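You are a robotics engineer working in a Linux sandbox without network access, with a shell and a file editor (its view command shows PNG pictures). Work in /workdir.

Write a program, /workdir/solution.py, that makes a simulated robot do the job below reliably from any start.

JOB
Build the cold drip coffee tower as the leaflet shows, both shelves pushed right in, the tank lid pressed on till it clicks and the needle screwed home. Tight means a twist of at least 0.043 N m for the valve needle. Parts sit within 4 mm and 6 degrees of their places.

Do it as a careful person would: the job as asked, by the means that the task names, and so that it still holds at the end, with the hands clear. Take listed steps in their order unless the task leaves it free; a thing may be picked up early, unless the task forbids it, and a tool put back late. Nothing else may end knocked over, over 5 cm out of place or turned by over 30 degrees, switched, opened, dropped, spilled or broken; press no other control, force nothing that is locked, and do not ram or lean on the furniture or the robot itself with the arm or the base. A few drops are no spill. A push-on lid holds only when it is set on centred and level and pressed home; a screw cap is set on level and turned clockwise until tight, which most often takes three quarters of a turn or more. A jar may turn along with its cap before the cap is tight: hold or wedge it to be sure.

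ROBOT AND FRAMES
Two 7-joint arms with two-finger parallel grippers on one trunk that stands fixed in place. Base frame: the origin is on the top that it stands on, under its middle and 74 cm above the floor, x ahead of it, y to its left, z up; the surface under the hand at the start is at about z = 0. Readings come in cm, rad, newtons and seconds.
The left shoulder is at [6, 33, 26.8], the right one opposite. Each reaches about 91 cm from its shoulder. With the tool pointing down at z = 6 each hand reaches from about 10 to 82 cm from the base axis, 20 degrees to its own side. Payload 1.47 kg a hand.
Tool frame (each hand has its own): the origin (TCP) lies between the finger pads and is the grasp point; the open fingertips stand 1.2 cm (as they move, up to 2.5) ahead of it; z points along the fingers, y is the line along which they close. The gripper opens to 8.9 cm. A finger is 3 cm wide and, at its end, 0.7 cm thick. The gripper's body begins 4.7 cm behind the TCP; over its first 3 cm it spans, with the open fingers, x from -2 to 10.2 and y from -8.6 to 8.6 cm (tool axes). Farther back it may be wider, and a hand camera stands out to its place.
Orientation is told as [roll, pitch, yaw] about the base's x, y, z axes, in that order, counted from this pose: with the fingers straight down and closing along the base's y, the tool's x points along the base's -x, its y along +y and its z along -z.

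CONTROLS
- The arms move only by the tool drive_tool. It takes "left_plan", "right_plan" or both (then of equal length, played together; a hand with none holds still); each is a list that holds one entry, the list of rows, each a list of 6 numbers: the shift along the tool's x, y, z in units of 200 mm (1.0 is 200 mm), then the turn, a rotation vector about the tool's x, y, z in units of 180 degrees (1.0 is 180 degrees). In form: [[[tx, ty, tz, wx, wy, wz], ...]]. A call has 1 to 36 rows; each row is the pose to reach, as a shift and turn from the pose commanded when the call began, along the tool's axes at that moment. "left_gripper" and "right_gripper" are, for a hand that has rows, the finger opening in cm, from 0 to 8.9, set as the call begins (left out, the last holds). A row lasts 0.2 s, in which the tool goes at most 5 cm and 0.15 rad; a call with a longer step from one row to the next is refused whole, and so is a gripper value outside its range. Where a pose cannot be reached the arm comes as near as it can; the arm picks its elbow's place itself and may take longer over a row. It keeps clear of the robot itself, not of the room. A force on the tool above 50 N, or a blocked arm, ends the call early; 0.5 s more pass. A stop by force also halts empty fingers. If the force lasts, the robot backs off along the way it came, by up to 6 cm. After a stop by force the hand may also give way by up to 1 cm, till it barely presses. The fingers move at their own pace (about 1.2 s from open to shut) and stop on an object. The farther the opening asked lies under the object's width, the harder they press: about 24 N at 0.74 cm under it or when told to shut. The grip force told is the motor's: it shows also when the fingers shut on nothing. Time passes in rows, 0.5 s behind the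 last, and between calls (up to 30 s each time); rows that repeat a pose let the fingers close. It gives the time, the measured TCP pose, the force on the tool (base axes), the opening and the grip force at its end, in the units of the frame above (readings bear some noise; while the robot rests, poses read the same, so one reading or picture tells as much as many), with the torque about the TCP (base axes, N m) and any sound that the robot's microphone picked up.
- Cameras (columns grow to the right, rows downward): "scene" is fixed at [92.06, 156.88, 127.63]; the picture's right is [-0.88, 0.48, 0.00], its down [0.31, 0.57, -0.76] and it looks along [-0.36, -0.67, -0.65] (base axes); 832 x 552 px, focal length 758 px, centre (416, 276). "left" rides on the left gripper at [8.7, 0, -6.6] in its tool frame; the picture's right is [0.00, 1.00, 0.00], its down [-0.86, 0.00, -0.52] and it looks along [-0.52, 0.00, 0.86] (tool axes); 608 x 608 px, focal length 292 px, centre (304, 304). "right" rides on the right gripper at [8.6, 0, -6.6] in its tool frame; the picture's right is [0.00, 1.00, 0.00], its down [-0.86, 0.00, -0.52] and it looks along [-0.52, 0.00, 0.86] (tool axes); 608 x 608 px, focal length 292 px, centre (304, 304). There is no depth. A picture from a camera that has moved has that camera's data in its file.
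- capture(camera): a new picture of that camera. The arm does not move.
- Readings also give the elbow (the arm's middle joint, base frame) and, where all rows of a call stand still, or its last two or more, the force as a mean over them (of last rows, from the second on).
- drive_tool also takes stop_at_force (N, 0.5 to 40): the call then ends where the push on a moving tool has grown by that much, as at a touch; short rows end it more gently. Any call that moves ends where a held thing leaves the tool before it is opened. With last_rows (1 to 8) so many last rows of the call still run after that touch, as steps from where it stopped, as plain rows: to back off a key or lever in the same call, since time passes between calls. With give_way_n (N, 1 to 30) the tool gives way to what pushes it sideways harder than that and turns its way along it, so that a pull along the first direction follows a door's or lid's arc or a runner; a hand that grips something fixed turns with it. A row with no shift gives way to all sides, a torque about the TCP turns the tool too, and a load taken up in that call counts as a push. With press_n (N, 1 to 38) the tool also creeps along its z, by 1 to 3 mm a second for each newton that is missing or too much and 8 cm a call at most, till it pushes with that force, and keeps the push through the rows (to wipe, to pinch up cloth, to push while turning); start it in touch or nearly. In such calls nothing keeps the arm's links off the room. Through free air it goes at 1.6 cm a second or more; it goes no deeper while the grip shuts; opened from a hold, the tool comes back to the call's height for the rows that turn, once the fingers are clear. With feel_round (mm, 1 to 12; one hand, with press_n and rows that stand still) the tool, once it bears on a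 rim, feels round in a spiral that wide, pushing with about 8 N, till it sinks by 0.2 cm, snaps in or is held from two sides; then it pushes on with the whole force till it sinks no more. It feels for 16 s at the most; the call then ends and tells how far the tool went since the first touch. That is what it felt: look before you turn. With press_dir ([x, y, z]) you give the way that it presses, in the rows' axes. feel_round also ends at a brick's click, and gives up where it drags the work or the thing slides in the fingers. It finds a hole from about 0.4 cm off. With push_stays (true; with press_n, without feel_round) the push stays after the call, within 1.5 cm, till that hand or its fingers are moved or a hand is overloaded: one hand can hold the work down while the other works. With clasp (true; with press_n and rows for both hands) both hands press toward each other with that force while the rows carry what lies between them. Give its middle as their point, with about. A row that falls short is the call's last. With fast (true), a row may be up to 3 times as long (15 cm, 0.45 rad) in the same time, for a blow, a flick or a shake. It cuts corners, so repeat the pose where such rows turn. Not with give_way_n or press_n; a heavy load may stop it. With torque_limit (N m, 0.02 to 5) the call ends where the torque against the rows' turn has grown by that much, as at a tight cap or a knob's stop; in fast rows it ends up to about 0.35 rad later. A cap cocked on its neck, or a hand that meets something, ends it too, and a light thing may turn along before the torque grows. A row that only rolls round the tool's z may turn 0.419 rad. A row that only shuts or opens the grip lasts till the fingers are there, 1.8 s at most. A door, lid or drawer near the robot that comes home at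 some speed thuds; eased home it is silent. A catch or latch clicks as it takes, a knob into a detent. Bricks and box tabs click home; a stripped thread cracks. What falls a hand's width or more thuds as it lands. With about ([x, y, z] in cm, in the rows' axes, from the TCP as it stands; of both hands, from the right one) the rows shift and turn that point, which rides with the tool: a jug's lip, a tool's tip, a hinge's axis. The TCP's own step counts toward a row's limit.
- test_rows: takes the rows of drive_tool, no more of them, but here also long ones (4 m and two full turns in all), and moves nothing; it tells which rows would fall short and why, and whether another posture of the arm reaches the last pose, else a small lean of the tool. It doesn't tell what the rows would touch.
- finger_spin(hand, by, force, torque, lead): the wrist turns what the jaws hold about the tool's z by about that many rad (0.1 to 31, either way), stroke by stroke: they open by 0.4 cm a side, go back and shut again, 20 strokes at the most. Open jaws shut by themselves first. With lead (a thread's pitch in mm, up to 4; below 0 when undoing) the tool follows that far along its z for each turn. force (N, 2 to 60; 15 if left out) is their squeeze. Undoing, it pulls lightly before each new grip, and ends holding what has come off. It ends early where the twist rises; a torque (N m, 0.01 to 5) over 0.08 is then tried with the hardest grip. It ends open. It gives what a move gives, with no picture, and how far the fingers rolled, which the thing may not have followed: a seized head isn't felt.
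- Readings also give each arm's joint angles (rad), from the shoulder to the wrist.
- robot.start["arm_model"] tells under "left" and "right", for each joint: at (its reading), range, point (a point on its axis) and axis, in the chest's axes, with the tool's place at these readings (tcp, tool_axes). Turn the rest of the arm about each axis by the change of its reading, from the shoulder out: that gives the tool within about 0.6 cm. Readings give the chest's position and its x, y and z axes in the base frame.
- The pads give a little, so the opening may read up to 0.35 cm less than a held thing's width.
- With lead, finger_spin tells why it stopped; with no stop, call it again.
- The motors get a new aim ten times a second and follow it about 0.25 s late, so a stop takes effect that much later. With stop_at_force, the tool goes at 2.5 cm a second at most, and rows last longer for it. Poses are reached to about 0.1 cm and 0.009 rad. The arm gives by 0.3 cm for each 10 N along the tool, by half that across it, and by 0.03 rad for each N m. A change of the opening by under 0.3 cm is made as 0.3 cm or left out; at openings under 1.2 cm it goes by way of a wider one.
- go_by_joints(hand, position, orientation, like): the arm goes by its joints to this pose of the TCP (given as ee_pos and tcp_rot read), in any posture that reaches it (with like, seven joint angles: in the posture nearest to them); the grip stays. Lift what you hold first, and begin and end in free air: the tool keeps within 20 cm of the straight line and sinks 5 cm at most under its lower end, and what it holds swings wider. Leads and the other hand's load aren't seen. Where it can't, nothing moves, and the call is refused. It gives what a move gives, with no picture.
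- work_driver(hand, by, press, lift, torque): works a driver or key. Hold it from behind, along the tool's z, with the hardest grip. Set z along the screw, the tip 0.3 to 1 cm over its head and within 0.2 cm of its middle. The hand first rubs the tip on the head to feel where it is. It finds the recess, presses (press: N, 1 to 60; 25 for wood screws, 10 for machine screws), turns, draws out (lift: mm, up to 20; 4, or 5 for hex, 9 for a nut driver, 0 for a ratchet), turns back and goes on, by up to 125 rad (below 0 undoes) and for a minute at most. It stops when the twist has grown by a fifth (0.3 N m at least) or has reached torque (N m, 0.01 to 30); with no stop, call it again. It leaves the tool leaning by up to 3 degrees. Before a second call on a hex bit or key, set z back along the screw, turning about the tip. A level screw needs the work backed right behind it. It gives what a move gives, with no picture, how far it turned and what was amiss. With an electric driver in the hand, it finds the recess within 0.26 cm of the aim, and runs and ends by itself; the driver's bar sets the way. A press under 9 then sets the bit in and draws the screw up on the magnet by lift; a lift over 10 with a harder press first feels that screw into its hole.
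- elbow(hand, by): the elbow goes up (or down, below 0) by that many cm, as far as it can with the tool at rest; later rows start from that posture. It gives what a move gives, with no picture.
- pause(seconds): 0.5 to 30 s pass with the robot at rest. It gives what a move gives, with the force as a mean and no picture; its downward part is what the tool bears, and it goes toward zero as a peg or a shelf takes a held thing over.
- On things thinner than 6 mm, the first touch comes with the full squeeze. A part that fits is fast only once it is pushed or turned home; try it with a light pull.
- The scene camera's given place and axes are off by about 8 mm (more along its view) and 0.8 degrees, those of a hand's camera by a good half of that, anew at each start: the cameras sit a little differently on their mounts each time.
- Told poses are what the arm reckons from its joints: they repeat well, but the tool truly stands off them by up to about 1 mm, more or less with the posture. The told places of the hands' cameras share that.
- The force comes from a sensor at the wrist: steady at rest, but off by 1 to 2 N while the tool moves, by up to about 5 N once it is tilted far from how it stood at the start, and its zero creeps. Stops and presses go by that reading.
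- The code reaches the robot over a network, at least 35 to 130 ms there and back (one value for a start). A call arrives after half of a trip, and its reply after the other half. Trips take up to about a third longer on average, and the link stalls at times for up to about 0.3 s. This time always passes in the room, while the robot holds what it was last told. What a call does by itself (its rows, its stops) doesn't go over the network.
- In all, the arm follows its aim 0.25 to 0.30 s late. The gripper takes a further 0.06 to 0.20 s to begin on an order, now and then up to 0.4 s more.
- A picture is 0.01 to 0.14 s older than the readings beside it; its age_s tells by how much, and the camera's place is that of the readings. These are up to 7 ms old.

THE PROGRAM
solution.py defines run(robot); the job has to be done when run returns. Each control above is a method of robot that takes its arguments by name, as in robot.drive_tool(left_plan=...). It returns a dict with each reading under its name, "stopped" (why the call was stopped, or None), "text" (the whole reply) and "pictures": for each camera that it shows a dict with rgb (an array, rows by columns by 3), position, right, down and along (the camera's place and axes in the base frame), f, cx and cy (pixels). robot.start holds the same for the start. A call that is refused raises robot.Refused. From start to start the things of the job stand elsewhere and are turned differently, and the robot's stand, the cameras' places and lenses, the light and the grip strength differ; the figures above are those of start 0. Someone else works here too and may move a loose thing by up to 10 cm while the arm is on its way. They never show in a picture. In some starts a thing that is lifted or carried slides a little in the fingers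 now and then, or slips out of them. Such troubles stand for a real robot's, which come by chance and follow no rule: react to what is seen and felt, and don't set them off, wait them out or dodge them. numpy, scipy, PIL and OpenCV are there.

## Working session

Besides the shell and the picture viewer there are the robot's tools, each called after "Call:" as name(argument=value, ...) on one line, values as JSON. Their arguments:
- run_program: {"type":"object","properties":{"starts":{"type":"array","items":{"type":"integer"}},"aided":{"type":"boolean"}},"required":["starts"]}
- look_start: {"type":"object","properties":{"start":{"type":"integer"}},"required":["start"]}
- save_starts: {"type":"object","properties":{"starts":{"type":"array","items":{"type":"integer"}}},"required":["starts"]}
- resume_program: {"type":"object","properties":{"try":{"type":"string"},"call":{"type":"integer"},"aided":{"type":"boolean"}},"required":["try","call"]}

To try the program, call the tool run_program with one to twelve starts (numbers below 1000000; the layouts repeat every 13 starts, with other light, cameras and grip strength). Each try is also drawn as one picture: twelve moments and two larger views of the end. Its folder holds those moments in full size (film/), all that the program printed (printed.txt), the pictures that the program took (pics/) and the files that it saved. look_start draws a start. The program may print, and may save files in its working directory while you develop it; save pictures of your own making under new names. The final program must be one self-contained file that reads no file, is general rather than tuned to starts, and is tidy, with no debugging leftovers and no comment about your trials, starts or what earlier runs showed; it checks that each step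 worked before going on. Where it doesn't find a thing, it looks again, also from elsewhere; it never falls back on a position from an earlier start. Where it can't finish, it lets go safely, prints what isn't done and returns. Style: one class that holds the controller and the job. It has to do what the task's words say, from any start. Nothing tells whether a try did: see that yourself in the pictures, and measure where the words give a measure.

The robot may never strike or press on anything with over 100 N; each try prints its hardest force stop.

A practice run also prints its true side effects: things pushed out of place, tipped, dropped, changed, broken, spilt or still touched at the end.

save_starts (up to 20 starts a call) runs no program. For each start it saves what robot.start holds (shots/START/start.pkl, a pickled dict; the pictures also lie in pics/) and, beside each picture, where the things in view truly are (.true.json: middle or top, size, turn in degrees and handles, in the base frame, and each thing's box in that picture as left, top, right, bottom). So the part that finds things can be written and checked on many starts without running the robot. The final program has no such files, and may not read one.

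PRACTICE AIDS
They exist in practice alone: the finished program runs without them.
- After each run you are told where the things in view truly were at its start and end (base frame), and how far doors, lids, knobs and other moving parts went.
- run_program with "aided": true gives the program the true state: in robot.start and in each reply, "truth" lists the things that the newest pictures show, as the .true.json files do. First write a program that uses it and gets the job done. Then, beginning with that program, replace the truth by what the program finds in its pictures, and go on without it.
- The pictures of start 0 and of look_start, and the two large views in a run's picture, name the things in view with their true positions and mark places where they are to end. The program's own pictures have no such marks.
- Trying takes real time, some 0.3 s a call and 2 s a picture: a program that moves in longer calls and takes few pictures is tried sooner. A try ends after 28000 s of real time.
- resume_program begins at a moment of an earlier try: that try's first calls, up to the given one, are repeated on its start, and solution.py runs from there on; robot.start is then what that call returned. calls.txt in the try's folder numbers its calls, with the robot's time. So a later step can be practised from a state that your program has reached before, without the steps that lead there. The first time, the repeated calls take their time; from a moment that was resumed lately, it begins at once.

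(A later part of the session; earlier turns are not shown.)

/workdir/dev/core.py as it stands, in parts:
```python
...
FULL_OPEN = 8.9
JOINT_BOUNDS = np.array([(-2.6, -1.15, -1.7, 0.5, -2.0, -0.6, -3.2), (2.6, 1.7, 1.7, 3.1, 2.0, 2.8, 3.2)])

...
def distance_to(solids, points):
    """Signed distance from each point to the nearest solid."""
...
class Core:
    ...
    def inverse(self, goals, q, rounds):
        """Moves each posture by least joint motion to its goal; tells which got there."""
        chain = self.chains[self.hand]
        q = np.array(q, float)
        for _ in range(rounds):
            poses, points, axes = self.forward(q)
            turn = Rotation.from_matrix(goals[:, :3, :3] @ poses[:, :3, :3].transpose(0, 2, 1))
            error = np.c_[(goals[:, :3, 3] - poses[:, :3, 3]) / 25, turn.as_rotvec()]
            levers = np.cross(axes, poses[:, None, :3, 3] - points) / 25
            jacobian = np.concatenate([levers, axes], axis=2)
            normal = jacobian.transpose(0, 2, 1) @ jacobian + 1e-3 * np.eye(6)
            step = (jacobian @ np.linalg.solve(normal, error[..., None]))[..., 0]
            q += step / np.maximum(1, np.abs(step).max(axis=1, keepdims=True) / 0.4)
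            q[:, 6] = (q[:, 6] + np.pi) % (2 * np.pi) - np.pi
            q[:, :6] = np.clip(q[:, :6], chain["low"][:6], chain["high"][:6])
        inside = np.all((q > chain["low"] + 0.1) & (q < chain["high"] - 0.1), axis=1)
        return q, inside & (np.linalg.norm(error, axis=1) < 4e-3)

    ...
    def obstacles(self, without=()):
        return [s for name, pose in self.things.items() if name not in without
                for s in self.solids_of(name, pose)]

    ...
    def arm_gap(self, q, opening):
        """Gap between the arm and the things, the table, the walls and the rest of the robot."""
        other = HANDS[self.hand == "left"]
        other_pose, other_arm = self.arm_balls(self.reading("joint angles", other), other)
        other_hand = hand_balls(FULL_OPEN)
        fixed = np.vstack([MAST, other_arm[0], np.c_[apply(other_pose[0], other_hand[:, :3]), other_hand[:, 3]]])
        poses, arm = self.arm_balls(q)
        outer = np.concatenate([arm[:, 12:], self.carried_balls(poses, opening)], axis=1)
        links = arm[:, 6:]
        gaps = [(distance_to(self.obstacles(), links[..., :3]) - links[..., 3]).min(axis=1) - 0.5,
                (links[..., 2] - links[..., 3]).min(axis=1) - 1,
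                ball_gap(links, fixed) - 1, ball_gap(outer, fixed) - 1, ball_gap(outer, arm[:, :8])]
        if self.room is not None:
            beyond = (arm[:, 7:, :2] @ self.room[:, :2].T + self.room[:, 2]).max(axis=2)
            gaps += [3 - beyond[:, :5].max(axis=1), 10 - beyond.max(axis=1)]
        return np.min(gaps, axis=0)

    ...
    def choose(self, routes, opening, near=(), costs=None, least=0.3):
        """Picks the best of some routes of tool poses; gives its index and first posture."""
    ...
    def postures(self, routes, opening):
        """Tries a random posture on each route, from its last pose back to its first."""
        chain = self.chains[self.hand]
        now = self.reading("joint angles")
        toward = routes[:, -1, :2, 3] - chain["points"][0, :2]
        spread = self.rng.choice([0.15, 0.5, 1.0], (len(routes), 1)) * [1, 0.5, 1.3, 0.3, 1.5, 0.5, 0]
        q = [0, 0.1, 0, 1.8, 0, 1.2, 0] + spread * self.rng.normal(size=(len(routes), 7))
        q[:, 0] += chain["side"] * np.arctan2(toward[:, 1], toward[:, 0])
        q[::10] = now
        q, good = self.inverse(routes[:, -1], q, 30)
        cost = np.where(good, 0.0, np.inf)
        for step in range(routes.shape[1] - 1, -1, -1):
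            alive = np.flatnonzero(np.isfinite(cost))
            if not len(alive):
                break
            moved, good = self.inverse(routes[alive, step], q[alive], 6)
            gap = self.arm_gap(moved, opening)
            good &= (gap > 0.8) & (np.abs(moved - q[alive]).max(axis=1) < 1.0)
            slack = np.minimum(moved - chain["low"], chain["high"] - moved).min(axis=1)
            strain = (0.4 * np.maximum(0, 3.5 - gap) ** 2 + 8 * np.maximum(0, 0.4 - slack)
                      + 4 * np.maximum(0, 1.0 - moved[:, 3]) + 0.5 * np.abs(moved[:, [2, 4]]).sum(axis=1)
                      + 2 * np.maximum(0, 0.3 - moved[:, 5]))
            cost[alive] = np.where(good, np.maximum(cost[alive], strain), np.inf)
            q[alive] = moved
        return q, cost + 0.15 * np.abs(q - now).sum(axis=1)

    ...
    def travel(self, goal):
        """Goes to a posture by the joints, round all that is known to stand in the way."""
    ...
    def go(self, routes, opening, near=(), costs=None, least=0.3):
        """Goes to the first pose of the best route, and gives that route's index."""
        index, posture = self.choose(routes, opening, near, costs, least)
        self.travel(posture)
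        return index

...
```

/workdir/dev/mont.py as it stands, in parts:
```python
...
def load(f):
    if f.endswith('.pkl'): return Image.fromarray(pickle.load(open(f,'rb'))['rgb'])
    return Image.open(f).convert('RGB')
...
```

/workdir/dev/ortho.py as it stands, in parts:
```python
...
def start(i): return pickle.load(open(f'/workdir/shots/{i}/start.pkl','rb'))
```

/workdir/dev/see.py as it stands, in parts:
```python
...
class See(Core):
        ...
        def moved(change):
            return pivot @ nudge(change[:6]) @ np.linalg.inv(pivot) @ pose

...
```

```bash
cd /workdir; cat dev/see.py
```

```text
from functools import lru_cache

import cv2
from core import *

# Colours against the table top: log brightness, log red/green, log blue/green, and their spreads.
COLOURS = {
    "table": (-0.08, 0.0, 0.0, 0.19, 0.018, 0.02),
    "glass": (0.05, -0.055, 0.0, 0.22, 0.02, 0.025),
    "white": (0.5, 0.01, 0.0, 0.15, 0.03, 0.035),
    "paper": (0.35, 0.045, -0.07, 0.22, 0.02, 0.03),
    "slate": (-0.5, -0.018, 0.045, 0.16, 0.018, 0.022),
    "rubber": (-0.9, 0.02, 0.05, 0.28, 0.022, 0.028),
    "coffee": (-1.0, 0.11, -0.02, 0.3, 0.035, 0.035),
    "teal": (-0.2, -0.52, 0.03, 0.35, 0.16, 0.05),
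    "blue": (-0.2, -0.23, 0.22, 0.3, 0.07, 0.07),
    "gold": (-0.15, 0.18, -0.78, 0.5, 0.13, 0.22),
    "brown": (-0.5, 0.22, -0.14, 0.25, 0.04, 0.05),
    "wood": (-0.15, 0.26, -0.37, 0.4, 0.045, 0.085),
}
LABELS = {name: i for i, name in enumerate([*COLOURS, "other", "hidden"])}
LABELS["coffee"] = LABELS["rubber"]


def disc(radius, bottom, top, x=0.0):
    return (x, 0, bottom, top, radius, radius, radius)


SOCKET = disc(0.8, 3.2, 4.5, 5.5)
# Each shape: its colour, its slabs and its holes, as x, y, bottom, top, half sizes, corner radius.
SHAPES = {
    "base": ("slate", [(0, 0, 0, 2.6, 8.49, 5.99, 0.8)],
             [disc(3.0, 1, 2.6), (-5.2, 0, 1, 2.6, 0.65, 2.05, 0), (5.2, 0, 1, 2.6, 0.65, 2.05, 0)]),
    "block": ("wood", [(0, 0, 0, 2.3, 8.5, 4, 0.8), SOCKET], []),
    "upright": ("wood", [(0, 0, 1.7, 24.5, 0.6, 3, 0.05), (0, 0, 0, 1.7, 0.6, 2, 0.05)], []),
    "shelf": ("wood", [(0, 0, 0, 1, 7.59, 2.99, 0.5), (0, -4.2, 0, 1, 1.39, 1.99, 0.5)],
              [disc(2.06, -1, 1), (-5.2, 2.4, -1, 1, 0.65, 1.6, 0), (5.2, 2.4, -1, 1, 0.65, 1.6, 0)]),
    "carafe": ("glass", [disc(2.88, 0, 7.2)], [disc(2.68, 1, 7.2)]),
    "ring": ("white", [disc(2.88, 0.8, 1.7), disc(2.52, 0, 0.8)], [disc(2.05, 1, 1.7)]),
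    "collar": ("rubber", [disc(2.59, 0.8, 1.8), disc(1.98, 0, 0.8)], [disc(1.65, 0, 1.8)]),
    "glass": ("glass", [disc(2.48, 1.6, 6.1), disc(1.52, 0, 1.6)], [disc(2.28, 2, 6.1)]),
    "basket": ("coffee", [disc(2.67, 3, 4), disc(2.13, 0, 3)], [disc(1.88, 3, 4)]),
    "plate": ("teal", [disc(2.4, 0.6, 0.9), disc(1.75, 0, 0.6), disc(0.65, 0.9, 2.4)], []),
    "nozzle": ("gold", [disc(2.59, 1.15, 2.3), disc(1.98, 0, 1.15)], [disc(1.65, 1, 2.3)]),
    "tank": ("blue", [disc(2.88, 1.1, 7.1), disc(1.52, 0, 1.1)], [disc(2.68, 2, 7.1)]),
    "lid": ("brown", [disc(2.89, 0.7, 1.6), disc(2.55, 0, 0.7)], [disc(0.4, 0, 1.6)]),
    "needle": ("gold", [disc(1.18, 7, 8.5), disc(0.25, 0.5, 7)], []),
    "leaflet": ("paper", [(0, 0, -0.3, 0, 21, 16.3, 0.05)], []),
}
RACK_SLOTS = (0.0, -5.5)
SHAPES["rack"] = ("wood", SHAPES["block"][1] + [(x, 0, 2.3, 25.1, 0.6, 3, 0.05) for x in RACK_SLOTS], [])
CLEAR = ("carafe", "glass", "tank")
AT_REST = {"needle": frame((7.67, 0, 0.21), spin("y", -1.43)), "leaflet": frame((0, 0, 13.25), spin("x", 0.942))}
CAMERA = frame((8.65, 0, -6.57), spin("y", -0.543) @ spin("z", np.pi / 2))
ON_TABLE = np.array([1.0, 1.0, 0, 0, 0, 0.1])


def kind_of(name):
    return name.split()[-1]


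def nudge(change):
    return frame(change[:3], Rotation.from_rotvec(change[3:]).as_matrix())


def solids(slabs, pose=np.eye(4)):
    return [solid(pose, (x, y, (low + high) / 2), (half_x - r, half_y - r, (high - low) / 2), r)
            for x, y, low, high, half_x, half_y, r in slabs]


@lru_cache(None)
def outline(slab, spacing):
    """Points round a slab's footprint, and their outward normals."""
    def steps(length):
        count = round(length / spacing)
        return (np.arange(count) + 0.5) / max(count, 1)

    x, y, _, _, half_x, half_y, radius = slab
    inner, rows = np.array([half_x - radius, half_y - radius, 0]), []
    for k, signs in enumerate([(1, 1, 0), (-1, 1, 0), (-1, -1, 0), (1, -1, 0)]):
        corner, side = inner * signs + (x, y, 0), 2 * inner[k % 2]
        rows += [(corner, heading((k + t) * np.pi / 2)) for t in steps(radius * np.pi / 2)]
        rows += [(corner + t * side * heading((k + 2) * np.pi / 2), heading((k + 1) * np.pi / 2)) for t in steps(side)]
    centres, normals = np.reshape(rows, (-1, 2, 3)).transpose(1, 0, 2)
    return centres + radius * normals, normals


def in_material(kind, points):
    _, slabs, holes = SHAPES[kind]
    return (distance_to(solids(slabs), points) < 0) & (distance_to(solids(holes), points) > 0)


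@lru_cache(None)
def rims(kind):
    """Points and tangents of a shape's level edges."""
    _, slabs, holes = SHAPES[kind]
    edges = []
    for slab, level, outward in ([(s, k, 1) for s in slabs for k in (2, 3)] + [(h, 3, -1) for h in holes]):
        points, normals = outline(slab, {"leaflet": 1.0, "upright": 0.12}.get(kind, 0.25))
        points, out, away = points + slab[level] * UP, 0.05 * outward * normals, 0.05 * UP * (2 * level - 5)
        sharp = in_material(kind, points - out - away) & ~in_material(kind, points + out - away)
        sharp &= ~in_material(kind, points - out + away)
        edges.append(np.c_[points, np.cross(UP, normals)][sharp])
    return np.vstack(edges)


def edges_from(kind, eye):
    """A shape's level edges and its upright outlines, as seen from a point in its own frame."""
    edges = [rims(kind)]
    for slab in SHAPES[kind][1]:
        points = outline(slab, 0.04)[0]
        bearing = np.angle(((points - eye) @ [1, 1j, 0]) / ((points.mean(axis=0) - eye) @ [1, 1j, 0]))
        if np.ptp(bearing) < 3:
            edges += [[np.r_[points[i] + z * UP, UP]] for i in (bearing.argmin(), bearing.argmax())
                      for z in np.arange(slab[2] + 0.25, slab[3] - 0.2, 0.3)]
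    return np.vstack(edges)


@lru_cache(None)
def probes(kind):
    """Points where a shape at rest shows its colours, those colours, and points just clear of it."""
    colour, slabs, holes = SHAPES[kind]
    if kind == "basket":
        slabs, holes = [disc(1.8, 3.7, 4)], []
    elif kind in ("ring", "collar", "plate", "nozzle", "lid"):
        slabs = slabs[:1]
    pick, inside, colours, around = np.random.default_rng(0).choice, [], [], []
    for slab in slabs:
        size, height = max(slab[4:6]), slab[3] - slab[2]
        points, normals = outline(slab, size / 5)
        inset = size if slab == SOCKET or size < 0.3 else min(0.15 * size, 0.8, *slab[4:6])
        within = np.vstack([points - inset * normals + z * UP
                            for z in np.linspace(slab[3] - 0.1, slab[2] + 0.1, int(height / 1.2) + 1)])
        within = within[(distance_to(solids(holes), within) > 0) | (kind in CLEAR)]
        inside += list(pick(within, 48 // len(slabs)))
        colours += [LABELS["gold" if slab == SOCKET else colour]] * (48 // len(slabs))
        if slab != SOCKET and height < 10:
            clear = points + (0.6 + 0.4 * height) * normals + (slab[2] + height / 2) * UP
            around += list(clear[distance_to(solids(slabs), clear) > 0.5])
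    rest = AT_REST.get(kind, np.eye(4))
    return apply(rest, inside), np.array(colours), apply(rest, pick(around, min(32, len(around)), replace=False))


def label_colours(rgb):
    logs = np.log(cv2.GaussianBlur(rgb.astype(np.float32), (0, 0), 1.0) + 8)
    tint = np.dstack([logs.mean(axis=2), logs[..., 0] - logs[..., 1], logs[..., 2] - logs[..., 1]])
    table, spread = np.array([4.9, 0.01, -0.05], np.float32), np.array([0.45, 0.15, 0.15])
    for shrink in (1, 0.5, 0.2):
        grey = np.all(np.abs(tint[:450:4, ::4] - table) < spread * [1, shrink, shrink], axis=2)
        table = np.median(tint[:450:4, ::4][grey], axis=0) if grey.any() else table
    tint -= table
    coarse = tint[::4, ::4]
    grey = np.all(np.abs(coarse) < [0.45, 0.025, 0.025], axis=2).astype(np.float32)
    light = cv2.GaussianBlur(grey * coarse[..., 0], (0, 0), 8) / (cv2.GaussianBlur(grey, (0, 0), 8) + 0.05)
    tint[..., 0] -= cv2.resize(light, rgb.shape[1::-1])
    costs = [cv2.transform(((tint - c[:3]) / c[3:]) ** 2, np.full((1, 3), 0.5)) + np.log(c[3:].prod())
             for c in np.array(list(COLOURS.values()), np.float32)]
    nearest = np.argmin(costs + [np.full(rgb.shape[:2], 2.0, np.float32)], axis=0)
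    labels = np.array(list(LABELS.values()), np.uint8)[nearest]
    paper = cv2.morphologyEx((labels == LABELS["paper"]).astype(np.uint8), cv2.MORPH_OPEN, np.ones((3, 3)))
    paper = cv2.morphologyEx(paper, cv2.MORPH_CLOSE, np.ones((9, 9)))
    sheets = cv2.findContours(paper, cv2.RETR_EXTERNAL, cv2.CHAIN_APPROX_SIMPLE)[0]
    return cv2.drawContours(labels, [s for s in sheets if cv2.contourArea(s) > 3000], -1, LABELS["paper"], -1)


def find_edges(image, pixels, normals, reach):
    """The distance to the clearest edge across each pixel, and that edge's contrast."""
    steps = np.arange(-reach - 1, reach + 1.01, 0.25)
    profile = 0
    for aside in (-1, 0, 1):
        spots = (pixels + aside * normals[:, ::-1] * [-1, 1])[:, None] + steps[:, None] * normals[:, None]
        profile = profile + cv2.remap(image, spots.astype(np.float32), None, cv2.INTER_CUBIC) / 3
    contrast = np.linalg.norm(profile[:, 4:] - profile[:, :-4], axis=2)
    before, here, after = contrast[:, :-2], contrast[:, 1:-1], contrast[:, 2:]
    merit = (here >= after) * (here > before) * np.sqrt(here) * np.exp(-(steps[3:-3] / reach) ** 2 / 2)
    best = np.arange(len(pixels)), merit.argmax(axis=1)
    before, here, after, found = before[best], here[best], after[best], merit[best] > 0
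    between = 0.125 * (before - after) / np.minimum(before - 2 * here + after, -1e-6)
    return (steps[3:-3][best[1]] + between) * found, here * found


class See(Core):
    def __init__(self, robot):
        super().__init__(robot)
        self.mounts = {hand: CAMERA for hand in HANDS}

    def solids_of(self, name, pose):
        return solids(SHAPES[kind_of(name)][1], pose)

    # ---- seeing ----

    def look(self):
        picture = self.call("capture", camera=self.hand)["pictures"][self.hand]
        rgb = np.ascontiguousarray(picture["rgb"])
        lab = cv2.cvtColor(rgb.astype(np.float32) / 255, cv2.COLOR_RGB2Lab)
        view = dict(hand=self.hand, tool=self.measured(), f=picture["f"], lab=cv2.GaussianBlur(lab, (0, 0), 0.7),
                    centre=np.array([picture["cx"], picture["cy"]]) - 0.5, labels=label_colours(rgb))
        hand = hand_balls(float(self.reading("opening")))
        hand = np.c_[apply(view["tool"], hand[:, :3]), hand[:, 3]]
        arms = [self.arm_balls(self.reading("joint angles", h), h)[1][0, :12 if h == self.hand else None] for h in HANDS]
        groups = [hand[first + np.array(part)] for first in (0, 13) for part in (range(9), (5, 8, 9), (9, 10), (10, 11))]
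        round_ball, camera = unit(np.random.default_rng(0).normal(size=(150, 3))), self.camera(view)
        for balls in groups + list(np.vstack([MAST, *arms])[:, None]):
            points = (balls[:, None, :3] + balls[:, None, 3:] * round_ball).reshape(-1, 3)
            points = points[(points - camera[:3, 3]) @ camera[:3, 2] > 1]
            if len(points):
                hull = cv2.convexHull(self.project(view, points).astype(np.int32))
                cv2.fillConvexPoly(view["labels"], hull, LABELS["hidden"])
        view["labels"][int(view["centre"][1] + 0.78 * view["f"]):] = LABELS["hidden"]
        view["labels"][:3] = view["labels"][:, :3] = view["labels"][:, -3:] = LABELS["hidden"]
        return view

    def camera(self, view):
        return view["tool"] @ self.mounts[view["hand"]]

    def project(self, view, points, camera=None):
        camera = self.camera(view) if camera is None else camera
        local = (points - camera[:3, 3]) @ camera[:3, :3]
        return local[..., :2] / np.maximum(local[..., 2:], 0.01) * view["f"] + view["centre"]

    def labels_at(self, view, points):
        pixels = np.clip(self.project(view, points) + 0.5, 0, np.array(view["labels"].shape[::-1]) - 1).astype(int)
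        return view["labels"][pixels[..., 1], pixels[..., 0]]

    def visible_edges(self, view, name, pose):
        """Those edges of a thing, in its own frame, that nothing hides from the camera."""
        eye = self.camera(view)[:3, 3]
        edges = edges_from(kind_of(name), apply(np.linalg.inv(pose), eye))
        edges = edges[self.labels_at(view, apply(pose, edges[:, :3])) != LABELS["hidden"]]
        points = apply(pose, edges[:, :3])
        depths = np.r_[0.2, 0.4, np.arange(0.8, 32, 0.8)]
        rays = points[:, None] + np.minimum(depths, np.linalg.norm(eye - points, axis=1)[:, None])[..., None] \
            * unit(eye - points)[:, None]
        screens = [s for other, at in {**self.things, name: pose}.items() if (other == name or other not in CLEAR)
                   and np.linalg.norm(at[:2, 3] - pose[:2, 3]) < 35 for s in self.solids_of(other, at)]
        return edges[np.all(distance_to(screens, rays) > -0.03, axis=1)]

    def fit(self, views, name, pose, slack, reach=0.5, pivot=None, mount_slack=np.zeros(6)):
        """Moves a pose, and if asked the camera's mount, till the thing's edges lie on those seen.

        Gives the pose, the mount and the share of the edges that were found.
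        """
        pivot = standing(pose[:3, 3], yaw_of(pose)) if pivot is None else pivot
        slack, change = np.r_[slack, mount_slack], np.zeros(12)
        free = np.flatnonzero(slack)

        def moved(change):
            return pivot @ nudge(change[:6]) @ np.linalg.inv(pivot) @ pose

        def pixels(view, points, change):
            return self.project(view, apply(moved(change), points), self.camera(view) @ nudge(change[6:]))

        for stage, share in enumerate((1, 0.7, 0.5, 0.35, 0.2, 0.1, 0, 0)):
            if stage % 3 == 0:
                visible = [(view, self.visible_edges(view, name, moved(change))) for view in views]
                visible = [(view, edges) for view, edges in visible if len(edges) > 8]
            if not visible:
                return pose, self.mounts[self.hand], 0.0
            rows = []
            for view, edges in visible:
                at = pixels(view, edges[:, :3], change)
                normals = unit(pixels(view, edges[:, :3] + 0.01 * edges[:, 3:], change) - at)[:, ::-1] * [-1, 1]
                distance = np.linalg.norm(apply(moved(change), edges[:, :3]) - self.camera(view)[:3, 3], axis=1)
                width = 1.5 + share * reach * view["f"] / np.median(distance)
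                offsets, contrast = find_edges(view["lab"], at, normals, width)
                slopes = [((pixels(view, edges[:, :3], change + 1e-4 * np.eye(12)[j]) - at) * normals).sum(axis=1) / 1e-4
                          for j in free]
                rows.append(np.c_[offsets, contrast, np.full(len(at), width), np.transpose(slopes)])
            rows = np.vstack(rows)
            (offsets, contrast, width), slopes, step = rows[:, :3].T, rows[:, 3:], np.zeros(len(free))
            for _ in range(6):
                miss = offsets - slopes @ step
                weights = contrast ** 2 / (contrast ** 2 + 2) / (1 + (3 * miss / width) ** 2) ** 1.5 / width ** 2
                step = np.linalg.solve(slopes.T @ (slopes * weights[:, None]) + np.diag(slack[free] ** -2.0),
                                       slopes.T @ (weights * offsets) - change[free] / slack[free] ** 2)
            change[free] += step
        found = np.mean((np.abs(miss) < 0.9) & (contrast > 1.2))
        return moved(change), self.mounts[self.hand] @ nudge(change[6:]), found

    def colour_match(self, views, kind, places):
        """How well a thing at rest at each place (x, y, yaw) suits the colours in each view."""
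        inside, colours, around = probes(kind)
        local = np.vstack([inside, around])
        flat = (places[:, :2] @ [1, 1j])[:, None] + np.exp(1j * places[:, 2:]) * (local @ [1, 1j, 0])
        points = np.dstack([flat.real, flat.imag, np.broadcast_to(local[:, 2], flat.shape)])
        own, matches = LABELS[SHAPES[kind][0]], []
        for view in views:
            on, off = np.split(self.labels_at(view, points), [len(inside)], axis=1)
            hits = (on == colours) + 0.6 * (kind == "needle") * (on == LABELS["wood"])
            filled = hits.sum(axis=1) / (0.7 * (on != LABELS["hidden"]).sum(axis=1) + 0.3 * len(inside))
            matches.append(filled * ((off == LABELS["table"]).mean(axis=1) + 2 * (off != own).mean(axis=1)) / 3)
        return np.array(matches)

    def search(self, views, name, near=None, radius=13.0):
        """The pose and the merit of the likeliest place for a thing on the table."""
        kind = kind_of(name)
        (inside, colours, _), turned = probes(kind), kind in ("base", "block", "rack", "shelf", "needle", "leaflet")
        others = [s for s in self.obstacles([name]) if s[2] - s[14] < 1.5]

        def allowed(places):
            centres = np.c_[places[:, :2], np.ones(len(places))]
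            within = np.linalg.norm(centres[:, :2] - ((30, 0) if near is None else near[:2]), axis=1)
            return places[(within < (95 if near is None else radius)) & (distance_to(others, centres) > (1 if turned else 2.5))]

        places, seed = [np.zeros((0, 3))], colours.min()
        for view in views:
            pixels = np.argwhere(view["labels"] == seed)[:, ::-1]
            if len(pixels):
                count, camera = (12000 if turned else 2500) * (1 if near is None else 2), self.camera(view)
                rays = np.c_[(self.rng.choice(pixels, count) - view["centre"]) / view["f"], np.ones(count)]
                rays, probe = rays @ camera[:3, :3].T, self.rng.choice(inside[colours == seed], count)
                hits = camera[:3, 3] + rays * ((probe[:, 2] - camera[2, 3]) / np.minimum(rays[:, 2], -0.01))[:, None]
                yaws = self.rng.uniform(-np.pi, np.pi, count) * turned
                flat = hits @ [1, 1j, 0] - np.exp(1j * yaws) * (probe @ [1, 1j, 0])
                seeds = allowed(np.c_[flat.real, flat.imag, yaws])
                places.append(seeds[np.argsort(-self.colour_match([view], kind, seeds)[0])[:400]])
        places = np.vstack(places)
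        if not len(places):
            return None, 0.0
        for spread, keep in ((1.0, 24), (0.5, 12), (0.25, 8), (0.12, 5), (0, 3)):
            ranked, places = places[np.argsort(-(self.colour_match(views, kind, places) ** 2).sum(axis=0))], []
            while len(ranked) and len(places) < keep:
                places.append(ranked[0])
                ranked = ranked[(np.linalg.norm(ranked[:, :2] - ranked[0, :2], axis=1) > 3)
                                | (np.cos(ranked[:, 2] - ranked[0, 2]) < 0.8)]
            if spread:
                jitter = self.rng.normal(size=(80, 1, 3)) * spread * [1, 1, 0.12 * turned]
                places = allowed((np.reshape(places, (-1, 3)) + jitter * (np.arange(80) > 0)[:, None, None]).reshape(-1, 3))
        best = None, 0.0
        for place in places:
            matches = self.colour_match(views, kind, place[None])[:, 0]
            chosen = [views[i] for i in np.argsort(-matches)[:3] if matches[i] > 0.7 * matches.max()]
            pose = standing((*place[:2], 0), place[2])
            pose, _, found = self.fit(chosen, name, pose @ AT_REST.get(kind, np.eye(4)),
                                      ON_TABLE * [1, 1, 1, 1, 1, turned], 0.6, pose)
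            if matches.max() * found > best[1]:
                best = pose, matches.max() * found
        return best
```

```bash
cd /workdir; cat dev/job.py; cat dev/dbg.py; cat dev/fake.py; cat /tmp/k.py
```

```text
from see import *

TURNS = np.arange(12) * np.pi / 6
PARTS = ["first shelf", "second shelf", "carafe", "glass", "basket", "ring", "collar", "plate", "nozzle",
         "tank", "lid", "needle"]
# Width between the pads, and the height of the fingertips over the part's foot.
GRIPS = {"carafe": (5.76, 4.4), "ring": (5.76, 0.88), "collar": (5.18, 1.15), "glass": (4.96, 3.6),
         "basket": (5.34, 2.2), "plate": (1.3, 1.05), "nozzle": (5.18, 1.25), "tank": (5.76, 4.2),
         "lid": (5.78, 0.78), "upright": (1.2, 20.7), "shelf": (2.78, 0.15)}
IN_HAND = np.array([0.3, 0.05, 0.3, 0.01, 0.1, 0.01])


def aimed(point, yaw, lean, seen):
    """The tool pose whose camera has a point at the place `seen` in its own frame."""
    pose = tool_pose((0, 0, 0), yaw, lean)
    return shifted(pose, np.asarray(point) - apply(pose @ CAMERA, seen))


def apart(a, b):
    return np.linalg.norm(a[:2, 3] - b[:2, 3])


class Job(See):
    def __init__(self, robot):
        super().__init__(robot)
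        self.views = []
        self.hold = None
        self.mark_room()

    def note(self, *a):
        pass

    # ---- surveying ----

    def view_point(self, point, distance, lowest, yaws=TURNS, costs=np.zeros(12)):
        """Looks at a point from about that distance, with the TCP no lower than `lowest`."""
        options = [(aimed(point, yaw, lean, distance * unit((0, -0.25, 1))), cost + 2 * abs(lean - 0.3))
                   for yaw, cost in zip(yaws, costs) for lean in (0, 0.2, 0.4, 0.6, 0.8)]
        poses = [shifted(pose, UP * max(0, lowest - pose[2, 3])) for pose, _ in options]
        try:
            _, posture = self.choose([[pose] for pose in poses], FULL_OPEN, costs=[c for _, c in options], least=2.5)
        except Trouble:
            return []
        self.travel(posture)
        return [self.look()]

    def find(self, name, views, near=None):
        pose, merit = self.search(views, name, near)
        self.note("search", name, merit, pose)
        if merit > 0.3:
            self.things[name] = pose
        return merit > 0.3

    def calibrate(self, views):
        for reach in (1.5, 0.5):
            self.things["base"], self.mounts[self.hand], found = self.fit(
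                views, "base", self.things["base"], ON_TABLE, reach, mount_slack=np.repeat([0.5, 0.01], 3))
        self.note("calibrated", found, self.things["base"], self.mounts[self.hand][:3, 3])
        return found

    def survey(self):
        for self.hand in HANDS:
            self.line(shifted(self.aim, UP * (42 - self.aim[2, 3])))
        for self.hand, side in zip(HANDS, (1, -1)):
            self.go([[aimed((36, side * 30, 0), side * np.pi / 2, 0.54, (0, 0, 54))]], FULL_OPEN)
            self.views.append(self.look())
        if not self.find("base", self.views):
            raise Trouble("the base was not found")
        self.find("rack", self.views)
        self.mark_room()
        base = self.things["base"][:3, 3]
        self.hand = HANDS[int(base[1] > 0)]
        side = 1 if self.hand == "left" else -1
        self.go([[tool_pose((6, 33 * side, 42) + 27 * heading(side * a), side * a + turn)]
                 for a in (0.6, 0.3, 0) for turn in (2, 3, 4)], FULL_OPEN, costs=np.repeat([0, 2, 4], 3))
        self.hand = HANDS[self.hand == "left"]
        self.views = [view for view in self.views if view["hand"] == self.hand]
        for angle in np.arange(6) * np.pi / 3:
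            self.views += self.view_point(base + 30 * heading(angle), 50, 36)
        self.calibrate(self.views)
        for name in ["rack", "leaflet"] + PARTS:
            self.find(name, self.views)
        self.mark_room()
        close = []
        for yaw in np.arange(4) * np.pi / 2:
            turns = np.array([0, -0.3, 0.3, -0.6, 0.6])
            close += self.view_point(base + 2.6 * UP, 22, 11, yaw + turns, 3 * np.abs(turns))
        self.calibrate(self.views + close)
        rack = self.things.pop("rack")
        self.things["block"] = rack
        for name, x in zip(("first upright", "second upright"), RACK_SLOTS):
            self.things[name] = rack @ frame((x, 0, 0.6))

    # ---- handling ----

    def settle(self, goal, **options):
        """Drives to a pose and takes out what the arm still stands off it."""
        self.line(goal, hold=2, **options)
        error = goal @ np.linalg.inv(self.measured())
        self.line(error @ goal, hold=2)
        return error

    def take_hold(self, name, pose):
        self.held, self.hold = name, np.linalg.inv(self.measured()) @ pose
        self.things.pop(name, None)
        balls = []
        for x, y, low, high, half_x, half_y, _ in SHAPES[kind_of(name)][1]:
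            radius = min(half_x, half_y, max((high - low) / 2, 1.0))
            counts = [np.linspace(-half + radius, half - radius, int(np.ceil(half / radius))) if half > radius else [0]
                      for half in (half_x, half_y, (high - low) / 2)]
            balls += [(x + i, y + j, (low + high) / 2 + k, 1.1 * radius) for i in counts[0] for j in counts[1]
                      for k in counts[2]]
        balls = np.array(balls)
        self.load = np.c_[apply(self.hold, balls[:, :3]), balls[:, 3]]

    def let_go(self, opening):
        self.things[self.held] = self.measured() @ self.hold
        self.held, self.load = None, np.zeros((0, 4))
        self.grip(opening)

    def locate(self, name, view):
        """Measures a thing anew from close by; searches round its old place if it has left."""
        kind = kind_of(name)
        slack = ON_TABLE * [1, 1, 1, 1, 1, kind not in GRIPS or kind in ("shelf", "upright")]
        pose, _, found = self.fit([view], name, self.things[name], slack)
        self.note("locate", name, found, pose)
        if found > 0.5:
            self.things[name] = pose
        return found > 0.5

    def pick(self, name, grasps, lift=9.0):
        """Takes a thing by the best of some grasps, given in its own frame."""
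        width = GRIPS[kind_of(name)][0]
        opening = min(width + 2.2, FULL_OPEN)
        for _ in range(4):
            start = self.things[name]
            self.grip(opening)
            index = self.go([[shifted(start @ g, UP * z) for z in (lift, lift / 2, 0)] for g in grasps], opening, [name])
            grasp = grasps[index]
            if not self.locate(name, self.look()):
                self.find(name, [self.look()], start[:3, 3])
                continue
            self.line(shifted(self.things[name] @ grasp, UP * 4))
            self.line(self.things[name] @ grasp, step=0.5, hold=2, stop_at_force=6)
            if kind_of(name) != "upright" and not self.locate(name, self.look()):
                self.line(shifted(self.aim, UP * lift))
                continue
            reading = self.grip(width - 0.25 if name == "collar" else 0)
            self.note("grip", name, reading)
            pose = self.things[name]
            tool = self.measured()
            offset = (np.linalg.inv(tool) @ pose @ grasp)[1, 3]
            self.take_hold(name, shifted(pose, -offset * tool[:3, 1]))
            self.line(shifted(self.aim, UP * 2.5), step=0.4)
            self.line(shifted(self.aim, UP * (lift - 2.5)))
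            return
        raise Trouble(f"the {name} could not be picked up")

    def check_hold(self, view):
        tool = view["tool"]
        pose, _, found = self.fit([view], self.held, tool @ self.hold, IN_HAND, 0.4, tool)
        change = np.linalg.inv(tool) @ pose @ np.linalg.inv(self.hold)
        self.note("hold loose", self.held, found, change[:3, 3], np.degrees(Rotation.from_matrix(change[:3, :3]).as_rotvec()))
        tight = np.array([0.3, 0.05, 0.005, 0.01, 0.1 if "upright" in self.held else 0.002, 0.01])
        pose, _, found = self.fit([view], self.held, tool @ self.hold, tight, 0.3, tool)
        change = np.linalg.inv(tool) @ pose @ np.linalg.inv(self.hold)
        self.note("hold tight", self.held, found, change[:3, 3], np.degrees(Rotation.from_matrix(change[:3, :3]).as_rotvec()))
        self.hold = np.linalg.inv(tool) @ pose
        return found

    def round_grasps(self, kind, yaws=TURNS, back=0.0):
        width, tips = GRIPS[kind]
        return [tool_pose(UP * (tips + tip_length(width)) - back * heading(yaw), yaw) for yaw in yaws]
import pickle,time,os
from job import *
np.set_printoptions(precision=2,suppress=True,linewidth=200)
def fmt(a):
    if isinstance(a,np.ndarray) and a.shape==(4,4): return f"[{a[0,3]:.2f} {a[1,3]:.2f} {a[2,3]:.2f} y{np.degrees(yaw_of(a)):.1f} t{np.degrees(np.arccos(min(1,abs(a[2,2])))):.1f}]"
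    if isinstance(a,(float,np.floating)): return f"{a:.2f}"
    return str(a)
class Dbg(Job):
    n=0; ncall=0; quiet=()
    def note(s,*a):
        if a[0] not in s.quiet: print(f"#{s.ncall}",*map(fmt,a))
    def call(s,control,**a):
        before=s.reading('joint angles')
        try: o=Job.call(s,control,**a)
        except s.robot.Refused as e:
            print('REFUSED',control,before,np.array(a.get('like',0)),str(e)[:150]); raise
        s.ncall+=1
        if control=='go_by_joints':
            q=s.reading('joint angles')
            if o['stopped'] or np.abs(q-a['like']).max()>.15: print('GO from',before,'plan',np.array(a['like']),'got',q,o['stopped'])
        if control=='capture' and a['camera']!='scene':
            h=a['camera']; pic=dict(o['pictures'][h]); pic.update(truth=o.get('truth'),tool=s.measured(h),opening=float(s.reading('opening',h)),hand=h,q=s.reading('joint angles',h),things=dict(s.things),held=s.held,hold=s.hold,mount=s.mounts[h])
            pickle.dump(pic,open(f'v{s.ncall:03d}.pkl','wb'))
        x=s.extra()
        if 'click' in x or 'thud' in x or 'sound' in x or 'left the' in x: print(f'#{s.ncall} !!',x)
        return o
    def extra(s):
        x=[l[:160] for l in s.state['text'].split('\n') if not l.startswith(('time','left_','right_','chest','left joints','right joints'))]
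        return ' / '.join(x).replace('the force on the tool changed by as much as was asked; the commanded pose now lies on the row','FORCE')
    def sh(s,tag=''):
        h=s.hand; o=s.state
        print(f"#{s.ncall} {tag} p{o[h+'_ee_pos']} e{s.measured()[:3,3]-s.aim[:3,3]} F{o[h+'_ft_force']} T{o[h+'_torque']} w{o[h+'_opening']} {s.extra()}")
    def ts(s,*ks):
        tr=s.state.get('truth') or []
        print('   TRUE',' | '.join(f"{t['name'].split()[-1]} {t['centre'][:2]} z{t['foot_top_z']} y{t['yaw']} t{t['tilt']}" for t in tr if t['name'].split()[-1] in ks))
    def save(s,name):
        d={k:v for k,v in s.__dict__.items() if k not in('robot','state','views')}
        pickle.dump(d,open(f'/workdir/dev/st_{name}.pkl','wb')); print('SAVED',name,s.ncall,s.state['time'])
    def restore(s,name):
        s.__dict__.update(pickle.load(open(f'/workdir/dev/st_{name}.pkl','rb')))
"""Kinematic stand-in for the robot, with perfect perception."""
import pickle,time,copy,types
import job
from job import *
np.set_printoptions(precision=2,suppress=True,linewidth=200)
LAY=pickle.load(open('/workdir/dev/layouts.pkl','rb'))
LAY[2]['leaflet']=standing((8.5,65.6,0),np.radians(84))@AT_REST['leaflet']
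class Robot:
    class Refused(Exception): pass
    def __init__(r,st):
        r.start=pickle.load(open(f'/workdir/shots/{st}/start.pkl','rb')); r.k=Core(r); r.log=[]; r.w={h:8.9 for h in HANDS}; r.width=None; r.dist=0
        r.q={h:np.array(r.start[h+'_joint angles']) for h in HANDS}; r.T={h:r.k.measured(h) for h in HANDS}
        for h in HANDS:
            lo,hi=np.transpose(r.start['arm_model'][h]['range']); r.k.chains[h].update(low=lo-.1,high=hi+.1)
    def reply(r,text='',stopped=None):
        o=dict(text=text,stopped=stopped)
        for h in HANDS:
            T=r.T[h]; o.update({h+'_ee_pos':T[:3,3].copy(),h+'_tcp_rot':Rotation.from_matrix(T[:3,:3]@TOOL_DOWN).as_euler('xyz'),h+'_joint angles':r.q[h].copy(),h+'_opening':r.w[h],h+'_ft_force':np.zeros(3),h+'_torque':np.zeros(3)})
        return o
    def go_by_joints(r,hand,position,orientation,like):
        r.dist+=np.abs(like-r.q[hand]).max(); r.log+=[(hand,q) for q in np.linspace(r.q[hand],like,8)]
        r.q[hand]=np.array(like); r.T[hand]=frame(position,Rotation.from_euler('xyz',orientation).as_matrix()@TOOL_DOWN); return r.reply()
    def drive_tool(r,**a):
        for h in HANDS:
            if h+'_plan' not in a: continue
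            T0=r.T[h]; r.k.hand=h
            if h+'_gripper' in a: r.w[h]=max(a[h+'_gripper'],r.width or 0) if a[h+'_gripper']<r.w[h] else a[h+'_gripper']
            for row in np.array(a[h+'_plan'][0]):
                G=T0@frame(row[:3]*20,Rotation.from_rotvec(row[3:]*np.pi).as_matrix())
                q,ok=r.k.inverse(G[None],r.q[h][None],6)
                if not ok[0] or np.abs(q[0]-r.q[h]).max()>1.5: return r.reply('short by')
                r.q[h]=q[0]; r.T[h]=G; r.log.append((h,q[0]))
        return r.reply()
def fake(cls):
    class Fake(cls):
        def __init__(s,st,true=None):
            cls.__init__(s,Robot(st)); s.true=copy.deepcopy(true or LAY[st%13]); s.looks=[]
        def look(s): s.looks.append((s.hand,s.measured())); return dict(hand=s.hand,tool=s.measured())
        def search(s,views,name,near=None,**k): return (s.true[name],1.) if name in s.true else (s.things[name],1.)
        def fit(s,views,name,pose,*a,**k): return pose,s.mounts[s.hand],1.
    return Fake
import sys; sys.path.insert(0,'/workdir/dev')
from fake import *
import traceback
F=fake(Job)
for st in map(int,sys.argv[1:]):
    s=F(st); t=time.time()
    try:
        s.survey(); out=[]
        for k in 'carafe ring collar glass basket plate nozzle tank lid'.split():
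            try: s.choose([[shifted(s.things[k]@g,UP*z) for z in(9,4,0)] for g in s.round_grasps(k)],GRIPS[k][0]+2.2,[k])
            except Trouble: out.append(f"{k} r={np.linalg.norm(s.things[k][:2,3]-s.chains[s.hand]['points'][0,:2]):.0f}")
        print(st,len(s.looks),f'{time.time()-t:.0f}s dist {s.robot.dist:.0f}',out,[int(np.degrees(yaw_of(T))) for h,T in s.looks if T[2,3]<30])
    except Trouble as e: print(st,e,traceback.extract_tb(e.__traceback__)[1].lineno)
```

View /workdir/start0/pics/000_scene.png

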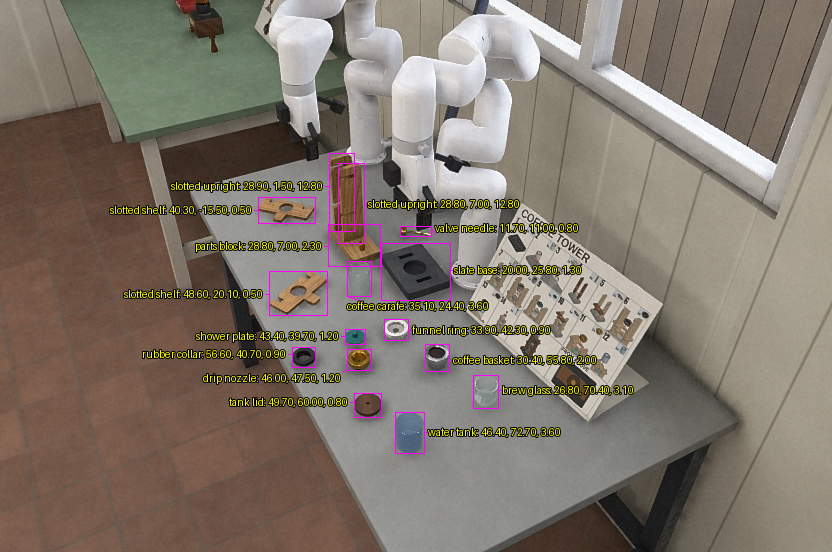

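```bash
cd /workdir; cat solution.py; python3 - <<'E'
import pickle,numpy as np
np.set_printoptions(precision=2,suppress=True,linewidth=200)
s=pickle.load(open('shots/0/start.pkl','rb'))
print(s['arm_model']['left']['range'])
L=pickle.load(open('dev/layouts.pkl','rb'))
for k in range(13):
    ax=np.array([6,33 if k!=6 else -33])
    print(k,' '.join(f"{n.replace('first ','1').replace('second ','2')[:6]}({T[0,3]:.0f},{T[1,3]:.0f}|{np.linalg.norm(T[:2,3]-ax):.0f})" for n,T in L[k].items()))
E
```

```text
import sys
sys.path.insert(0,'/workdir/dev')
from dbg import *
def run(robot):
    print(robot.start['text'][:200]); print(robot.start['left_joint angles'])
    for c in('scene','right'):
        o=robot.capture(camera=c); p=o['pictures'][c]; p['q']=o['left_joint angles']; p['truth']=o['truth']; pickle.dump(p,open(c+'.pkl','wb'))
[[-3.05433, 3.05433], [-2.02458, 2.05949], [-3.05433, 3.05433], [-0.05236, 3.15905], [-3.05433, 3.05433], [-1.65806, 3.10669], [-3.05433, 3.05433]]
0 base(20,26|16) carafe(35,24|30) glass(27,70|43) basket(30,56|33) ring(34,42|29) collar(57,41|51) plate(43,40|38) nozzle(46,48|43) tank(46,73|57) lid(50,60|51) needle(8,13|20) leafle(4,64|32) 1shelf(49,19|46) 2shelf(39,-17|60) rack(29,7|35)
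1 base(25,32|19) carafe(42,47|39) glass(25,48|24) basket(50,24|45) ring(54,8|54) collar(53,56|52) plate(50,65|55) nozzle(47,40|42) tank(28,70|43) lid(39,64|46) needle(28,18|27) leafle(9,66|33) 1shelf(36,11|37) 2shelf(39,-14|57) rack(21,1|35)
2 base(31,20|28) carafe(39,75|54) glass(47,30|41) basket(27,33|21) ring(39,48|36) collar(51,42|46) plate(41,40|36) nozzle(56,30|50) tank(30,59|35) lid(53,66|57) needle(39,27|34) 1shelf(49,19|46) 2shelf(50,-7|60) rack(28,2|38)
3 base(24,25|20) carafe(30,44|27) glass(54,52|51) basket(25,54|29) ring(47,40|41) collar(40,56|41) plate(42,24|38) nozzle(40,64|47) tank(28,66|39) lid(55,65|58) needle(22,46|20) leafle(4,64|31) 1shelf(48,15|46) 2shelf(35,-18|59) rack(21,1|35)
4 base(36,22|32) carafe(65,24|60) glass(49,37|43) basket(52,28|46) ring(60,31|54) collar(60,16|56) plate(55,6|56) nozzle(73,40|67) tank(57,43|52) lid(76,30|70) needle(29,-9|48) leafle(39,65|46) 1shelf(46,-2|53) 2shelf(13,-18|52) rack(26,2|36)
5 base(37,19|34) carafe(51,36|45) glass(60,15|57) basket(61,28|55) ring(48,12|47) collar(22,27|17) plate(72,24|66) nozzle(52,25|47) tank(56,50|52) lid(74,37|68) needle(20,-3|38) leafle(43,64|48) 1shelf(41,-0|48) 2shelf(27,-12|50) rack(14,8|26)
6 base(22,-24|19) carafe(4,-58|25) glass(34,-59|38) basket(37,-44|33) ring(39,-25|34) collar(19,-39|14) plate(0,-46|15) nozzle(16,-48|18) tank(22,-63|34) lid(19,-74|42) needle(20,3|39) leafle(56,-41|51) 1shelf(6,-18|15) 2shelf(12,18|51) rack(31,6|46)
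7 base(40,22|36) carafe(42,41|36) glass(54,16|51) basket(63,13|61) ring(56,5|57) collar(54,30|48) plate(65,22|60) nozzle(49,52|47) tank(57,49|54) lid(58,39|52) needle(35,33|29) leafle(29,60|35) 1shelf(44,3|49) 2shelf(19,-11|46) rack(12,12|21)
8 base(38,19|35) carafe(76,27|70) glass(63,18|59) basket(63,39|58) ring(53,15|51) collar(46,47|42) plate(73,47|68) nozzle(63,55|61) tank(53,37|47) lid(82,39|77) needle(40,33|34) leafle(34,58|38) 1shelf(46,-2|53) 2shelf(27,-11|48) rack(14,8|26)
9 base(35,32|29) carafe(28,63|37) glass(32,51|32) basket(17,24|14) ring(18,35|12) collar(41,51|39) plate(51,62|54) nozzle(50,51|48) tank(26,75|47) lid(53,74|62) needle(15,10|25) leafle(5,66|33) 1shelf(53,27|48) 2shelf(46,-2|53) rack(32,5|38)
10 base(30,26|25) carafe(36,42|31) glass(25,56|30) basket(50,40|44) ring(41,6|44) collar(56,25|51) plate(27,67|40) nozzle(41,52|40) tank(36,64|44) lid(53,55|52) needle(44,20|40) leafle(2,62|29) 1shelf(53,7|53) 2shelf(40,-13|57) rack(23,2|35)
11 base(43,26|37) carafe(44,55|43) glass(34,41|29) basket(47,45|43) ring(56,17|52) collar(64,29|58) plate(55,36|50) nozzle(58,47|54) tank(70,58|68) lid(76,52|72) needle(27,39|22) leafle(24,65|37) 1shelf(45,7|47) 2shelf(33,-6|47) rack(24,11|29)
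12 base(38,19|35) carafe(52,14|50) glass(51,31|45) basket(62,21|57) ring(50,3|53) collar(66,11|64) plate(55,44|50) nozzle(79,34|73) tank(62,48|58) lid(72,42|66) needle(29,2|39) leafle(29,57|33) 1shelf(40,-3|49) 2shelf(18,-10|44) rack(14,11|24)
```

```bash
cd /workdir/dev && python3 - <<'E'
import re
s=open('core.py').read()
s=s.replace("JOINT_BOUNDS = np.array([(-2.6, -1.15, -1.7, 0.5, -2.0, -0.6, -3.2), (2.6, 1.7, 1.7, 3.1, 2.0, 2.8, 3.2)])",
"JOINT_BOUNDS = np.array([(-3.0, -1.5, -2.2, 0.3, -3.2, -1.7, -3.2), (3.0, 1.9, 2.2, 3.2, 3.2, 3.0, 3.2)])")
s=s.replace("""        links = arm[:, 6:]
        gaps = [(distance_to(self.obstacles(), links[..., :3]) - links[..., 3]).min(axis=1) - 0.5,
""","""        links = arm[:, 6:]
        gaps = [(distance_to(self.obstacles(), arm[:, 4:, :3]) - arm[:, 4:, 3]).min(axis=1) - 0.5,
""")
s=s.replace("""        q[::10] = now
""","""        q[1::3, 4:6] = np.c_[self.rng.uniform(-3, 3, len(q)), -self.rng.uniform(0, 1, len(q))][1::3]
        q[::10] = now
""")
s=s.replace("""0.5 * np.abs(moved[:, [2, 4]]).sum(axis=1)
                      + 2 * np.maximum(0, 0.3 - moved[:, 5]))""","""0.5 * np.abs(moved[:, [2, 4]]).sum(axis=1)
                      + 4 * np.maximum(0, 0.35 - np.abs(moved[:, 5])))""")
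s=s.replace("            q[:, 6] = (q[:, 6] + np.pi) % (2 * np.pi) - np.pi\n            q[:, :6] = np.clip(q[:, :6], chain[\"low\"][:6], chain[\"high\"][:6])\n",
"            q[:, 4::2] = (q[:, 4::2] + np.pi) % (2 * np.pi) - np.pi\n            q[:, :4] = np.clip(q[:, :4], chain[\"low\"][:4], chain[\"high\"][:4])\n")
open('core.py','w').write(s)
s=open('job.py').read()
s=s.replace("""        try:
            _, posture = self.choose([[pose] for pose in poses], FULL_OPEN, costs=[c for _, c in options], least=2.5)
        except Trouble:
            return []
        self.travel(posture)
""","""        try:
            self.go([[pose] for pose in poses], FULL_OPEN, costs=[c for _, c in options], least=2.5)
        except Trouble:
            return []
""")
open('job.py','w').write(s)
E
(python3 /tmp/k.py 0 1 2 3 4 5 > /tmp/k1.txt &  python3 /tmp/k.py 6 7 8 9 10 11 12 > /tmp/k2.txt; wait; cat /tmp/k1.txt /tmp/k2.txt)
```

```text
0 12 14s dist 31 [] [180, -90, 0, 90]
1 12 6s dist 32 [] [-180, -107, 0, 90]
2 12 7s dist 27 [] [-179, -107, 0, 90]
3 12 16s dist 31 [] [-179, -90, 0, 90]
4 12 11s dist 27 [] [-180, -90, 0, 90]
5 12 7s dist 27 [] [-180, -90, 0, 90]
6 12 29s dist 35 [] [-179, -90, 0, 90]
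7 12 8s dist 28 [] [180, -90, 0, 90]
8 12 8s dist 27 ['lid r=77'] [180, -90, 0, 90]
9 12 23s dist 31 [] [-180, -90, 0, 90]
10 12 17s dist 30 [] [-180, -107, 0, 90]
11 12 10s dist 29 ['lid r=72'] [179, -90, 0, 90]
12 12 9s dist 26 ['nozzle r=73'] [179, -89, 0, 90]
```

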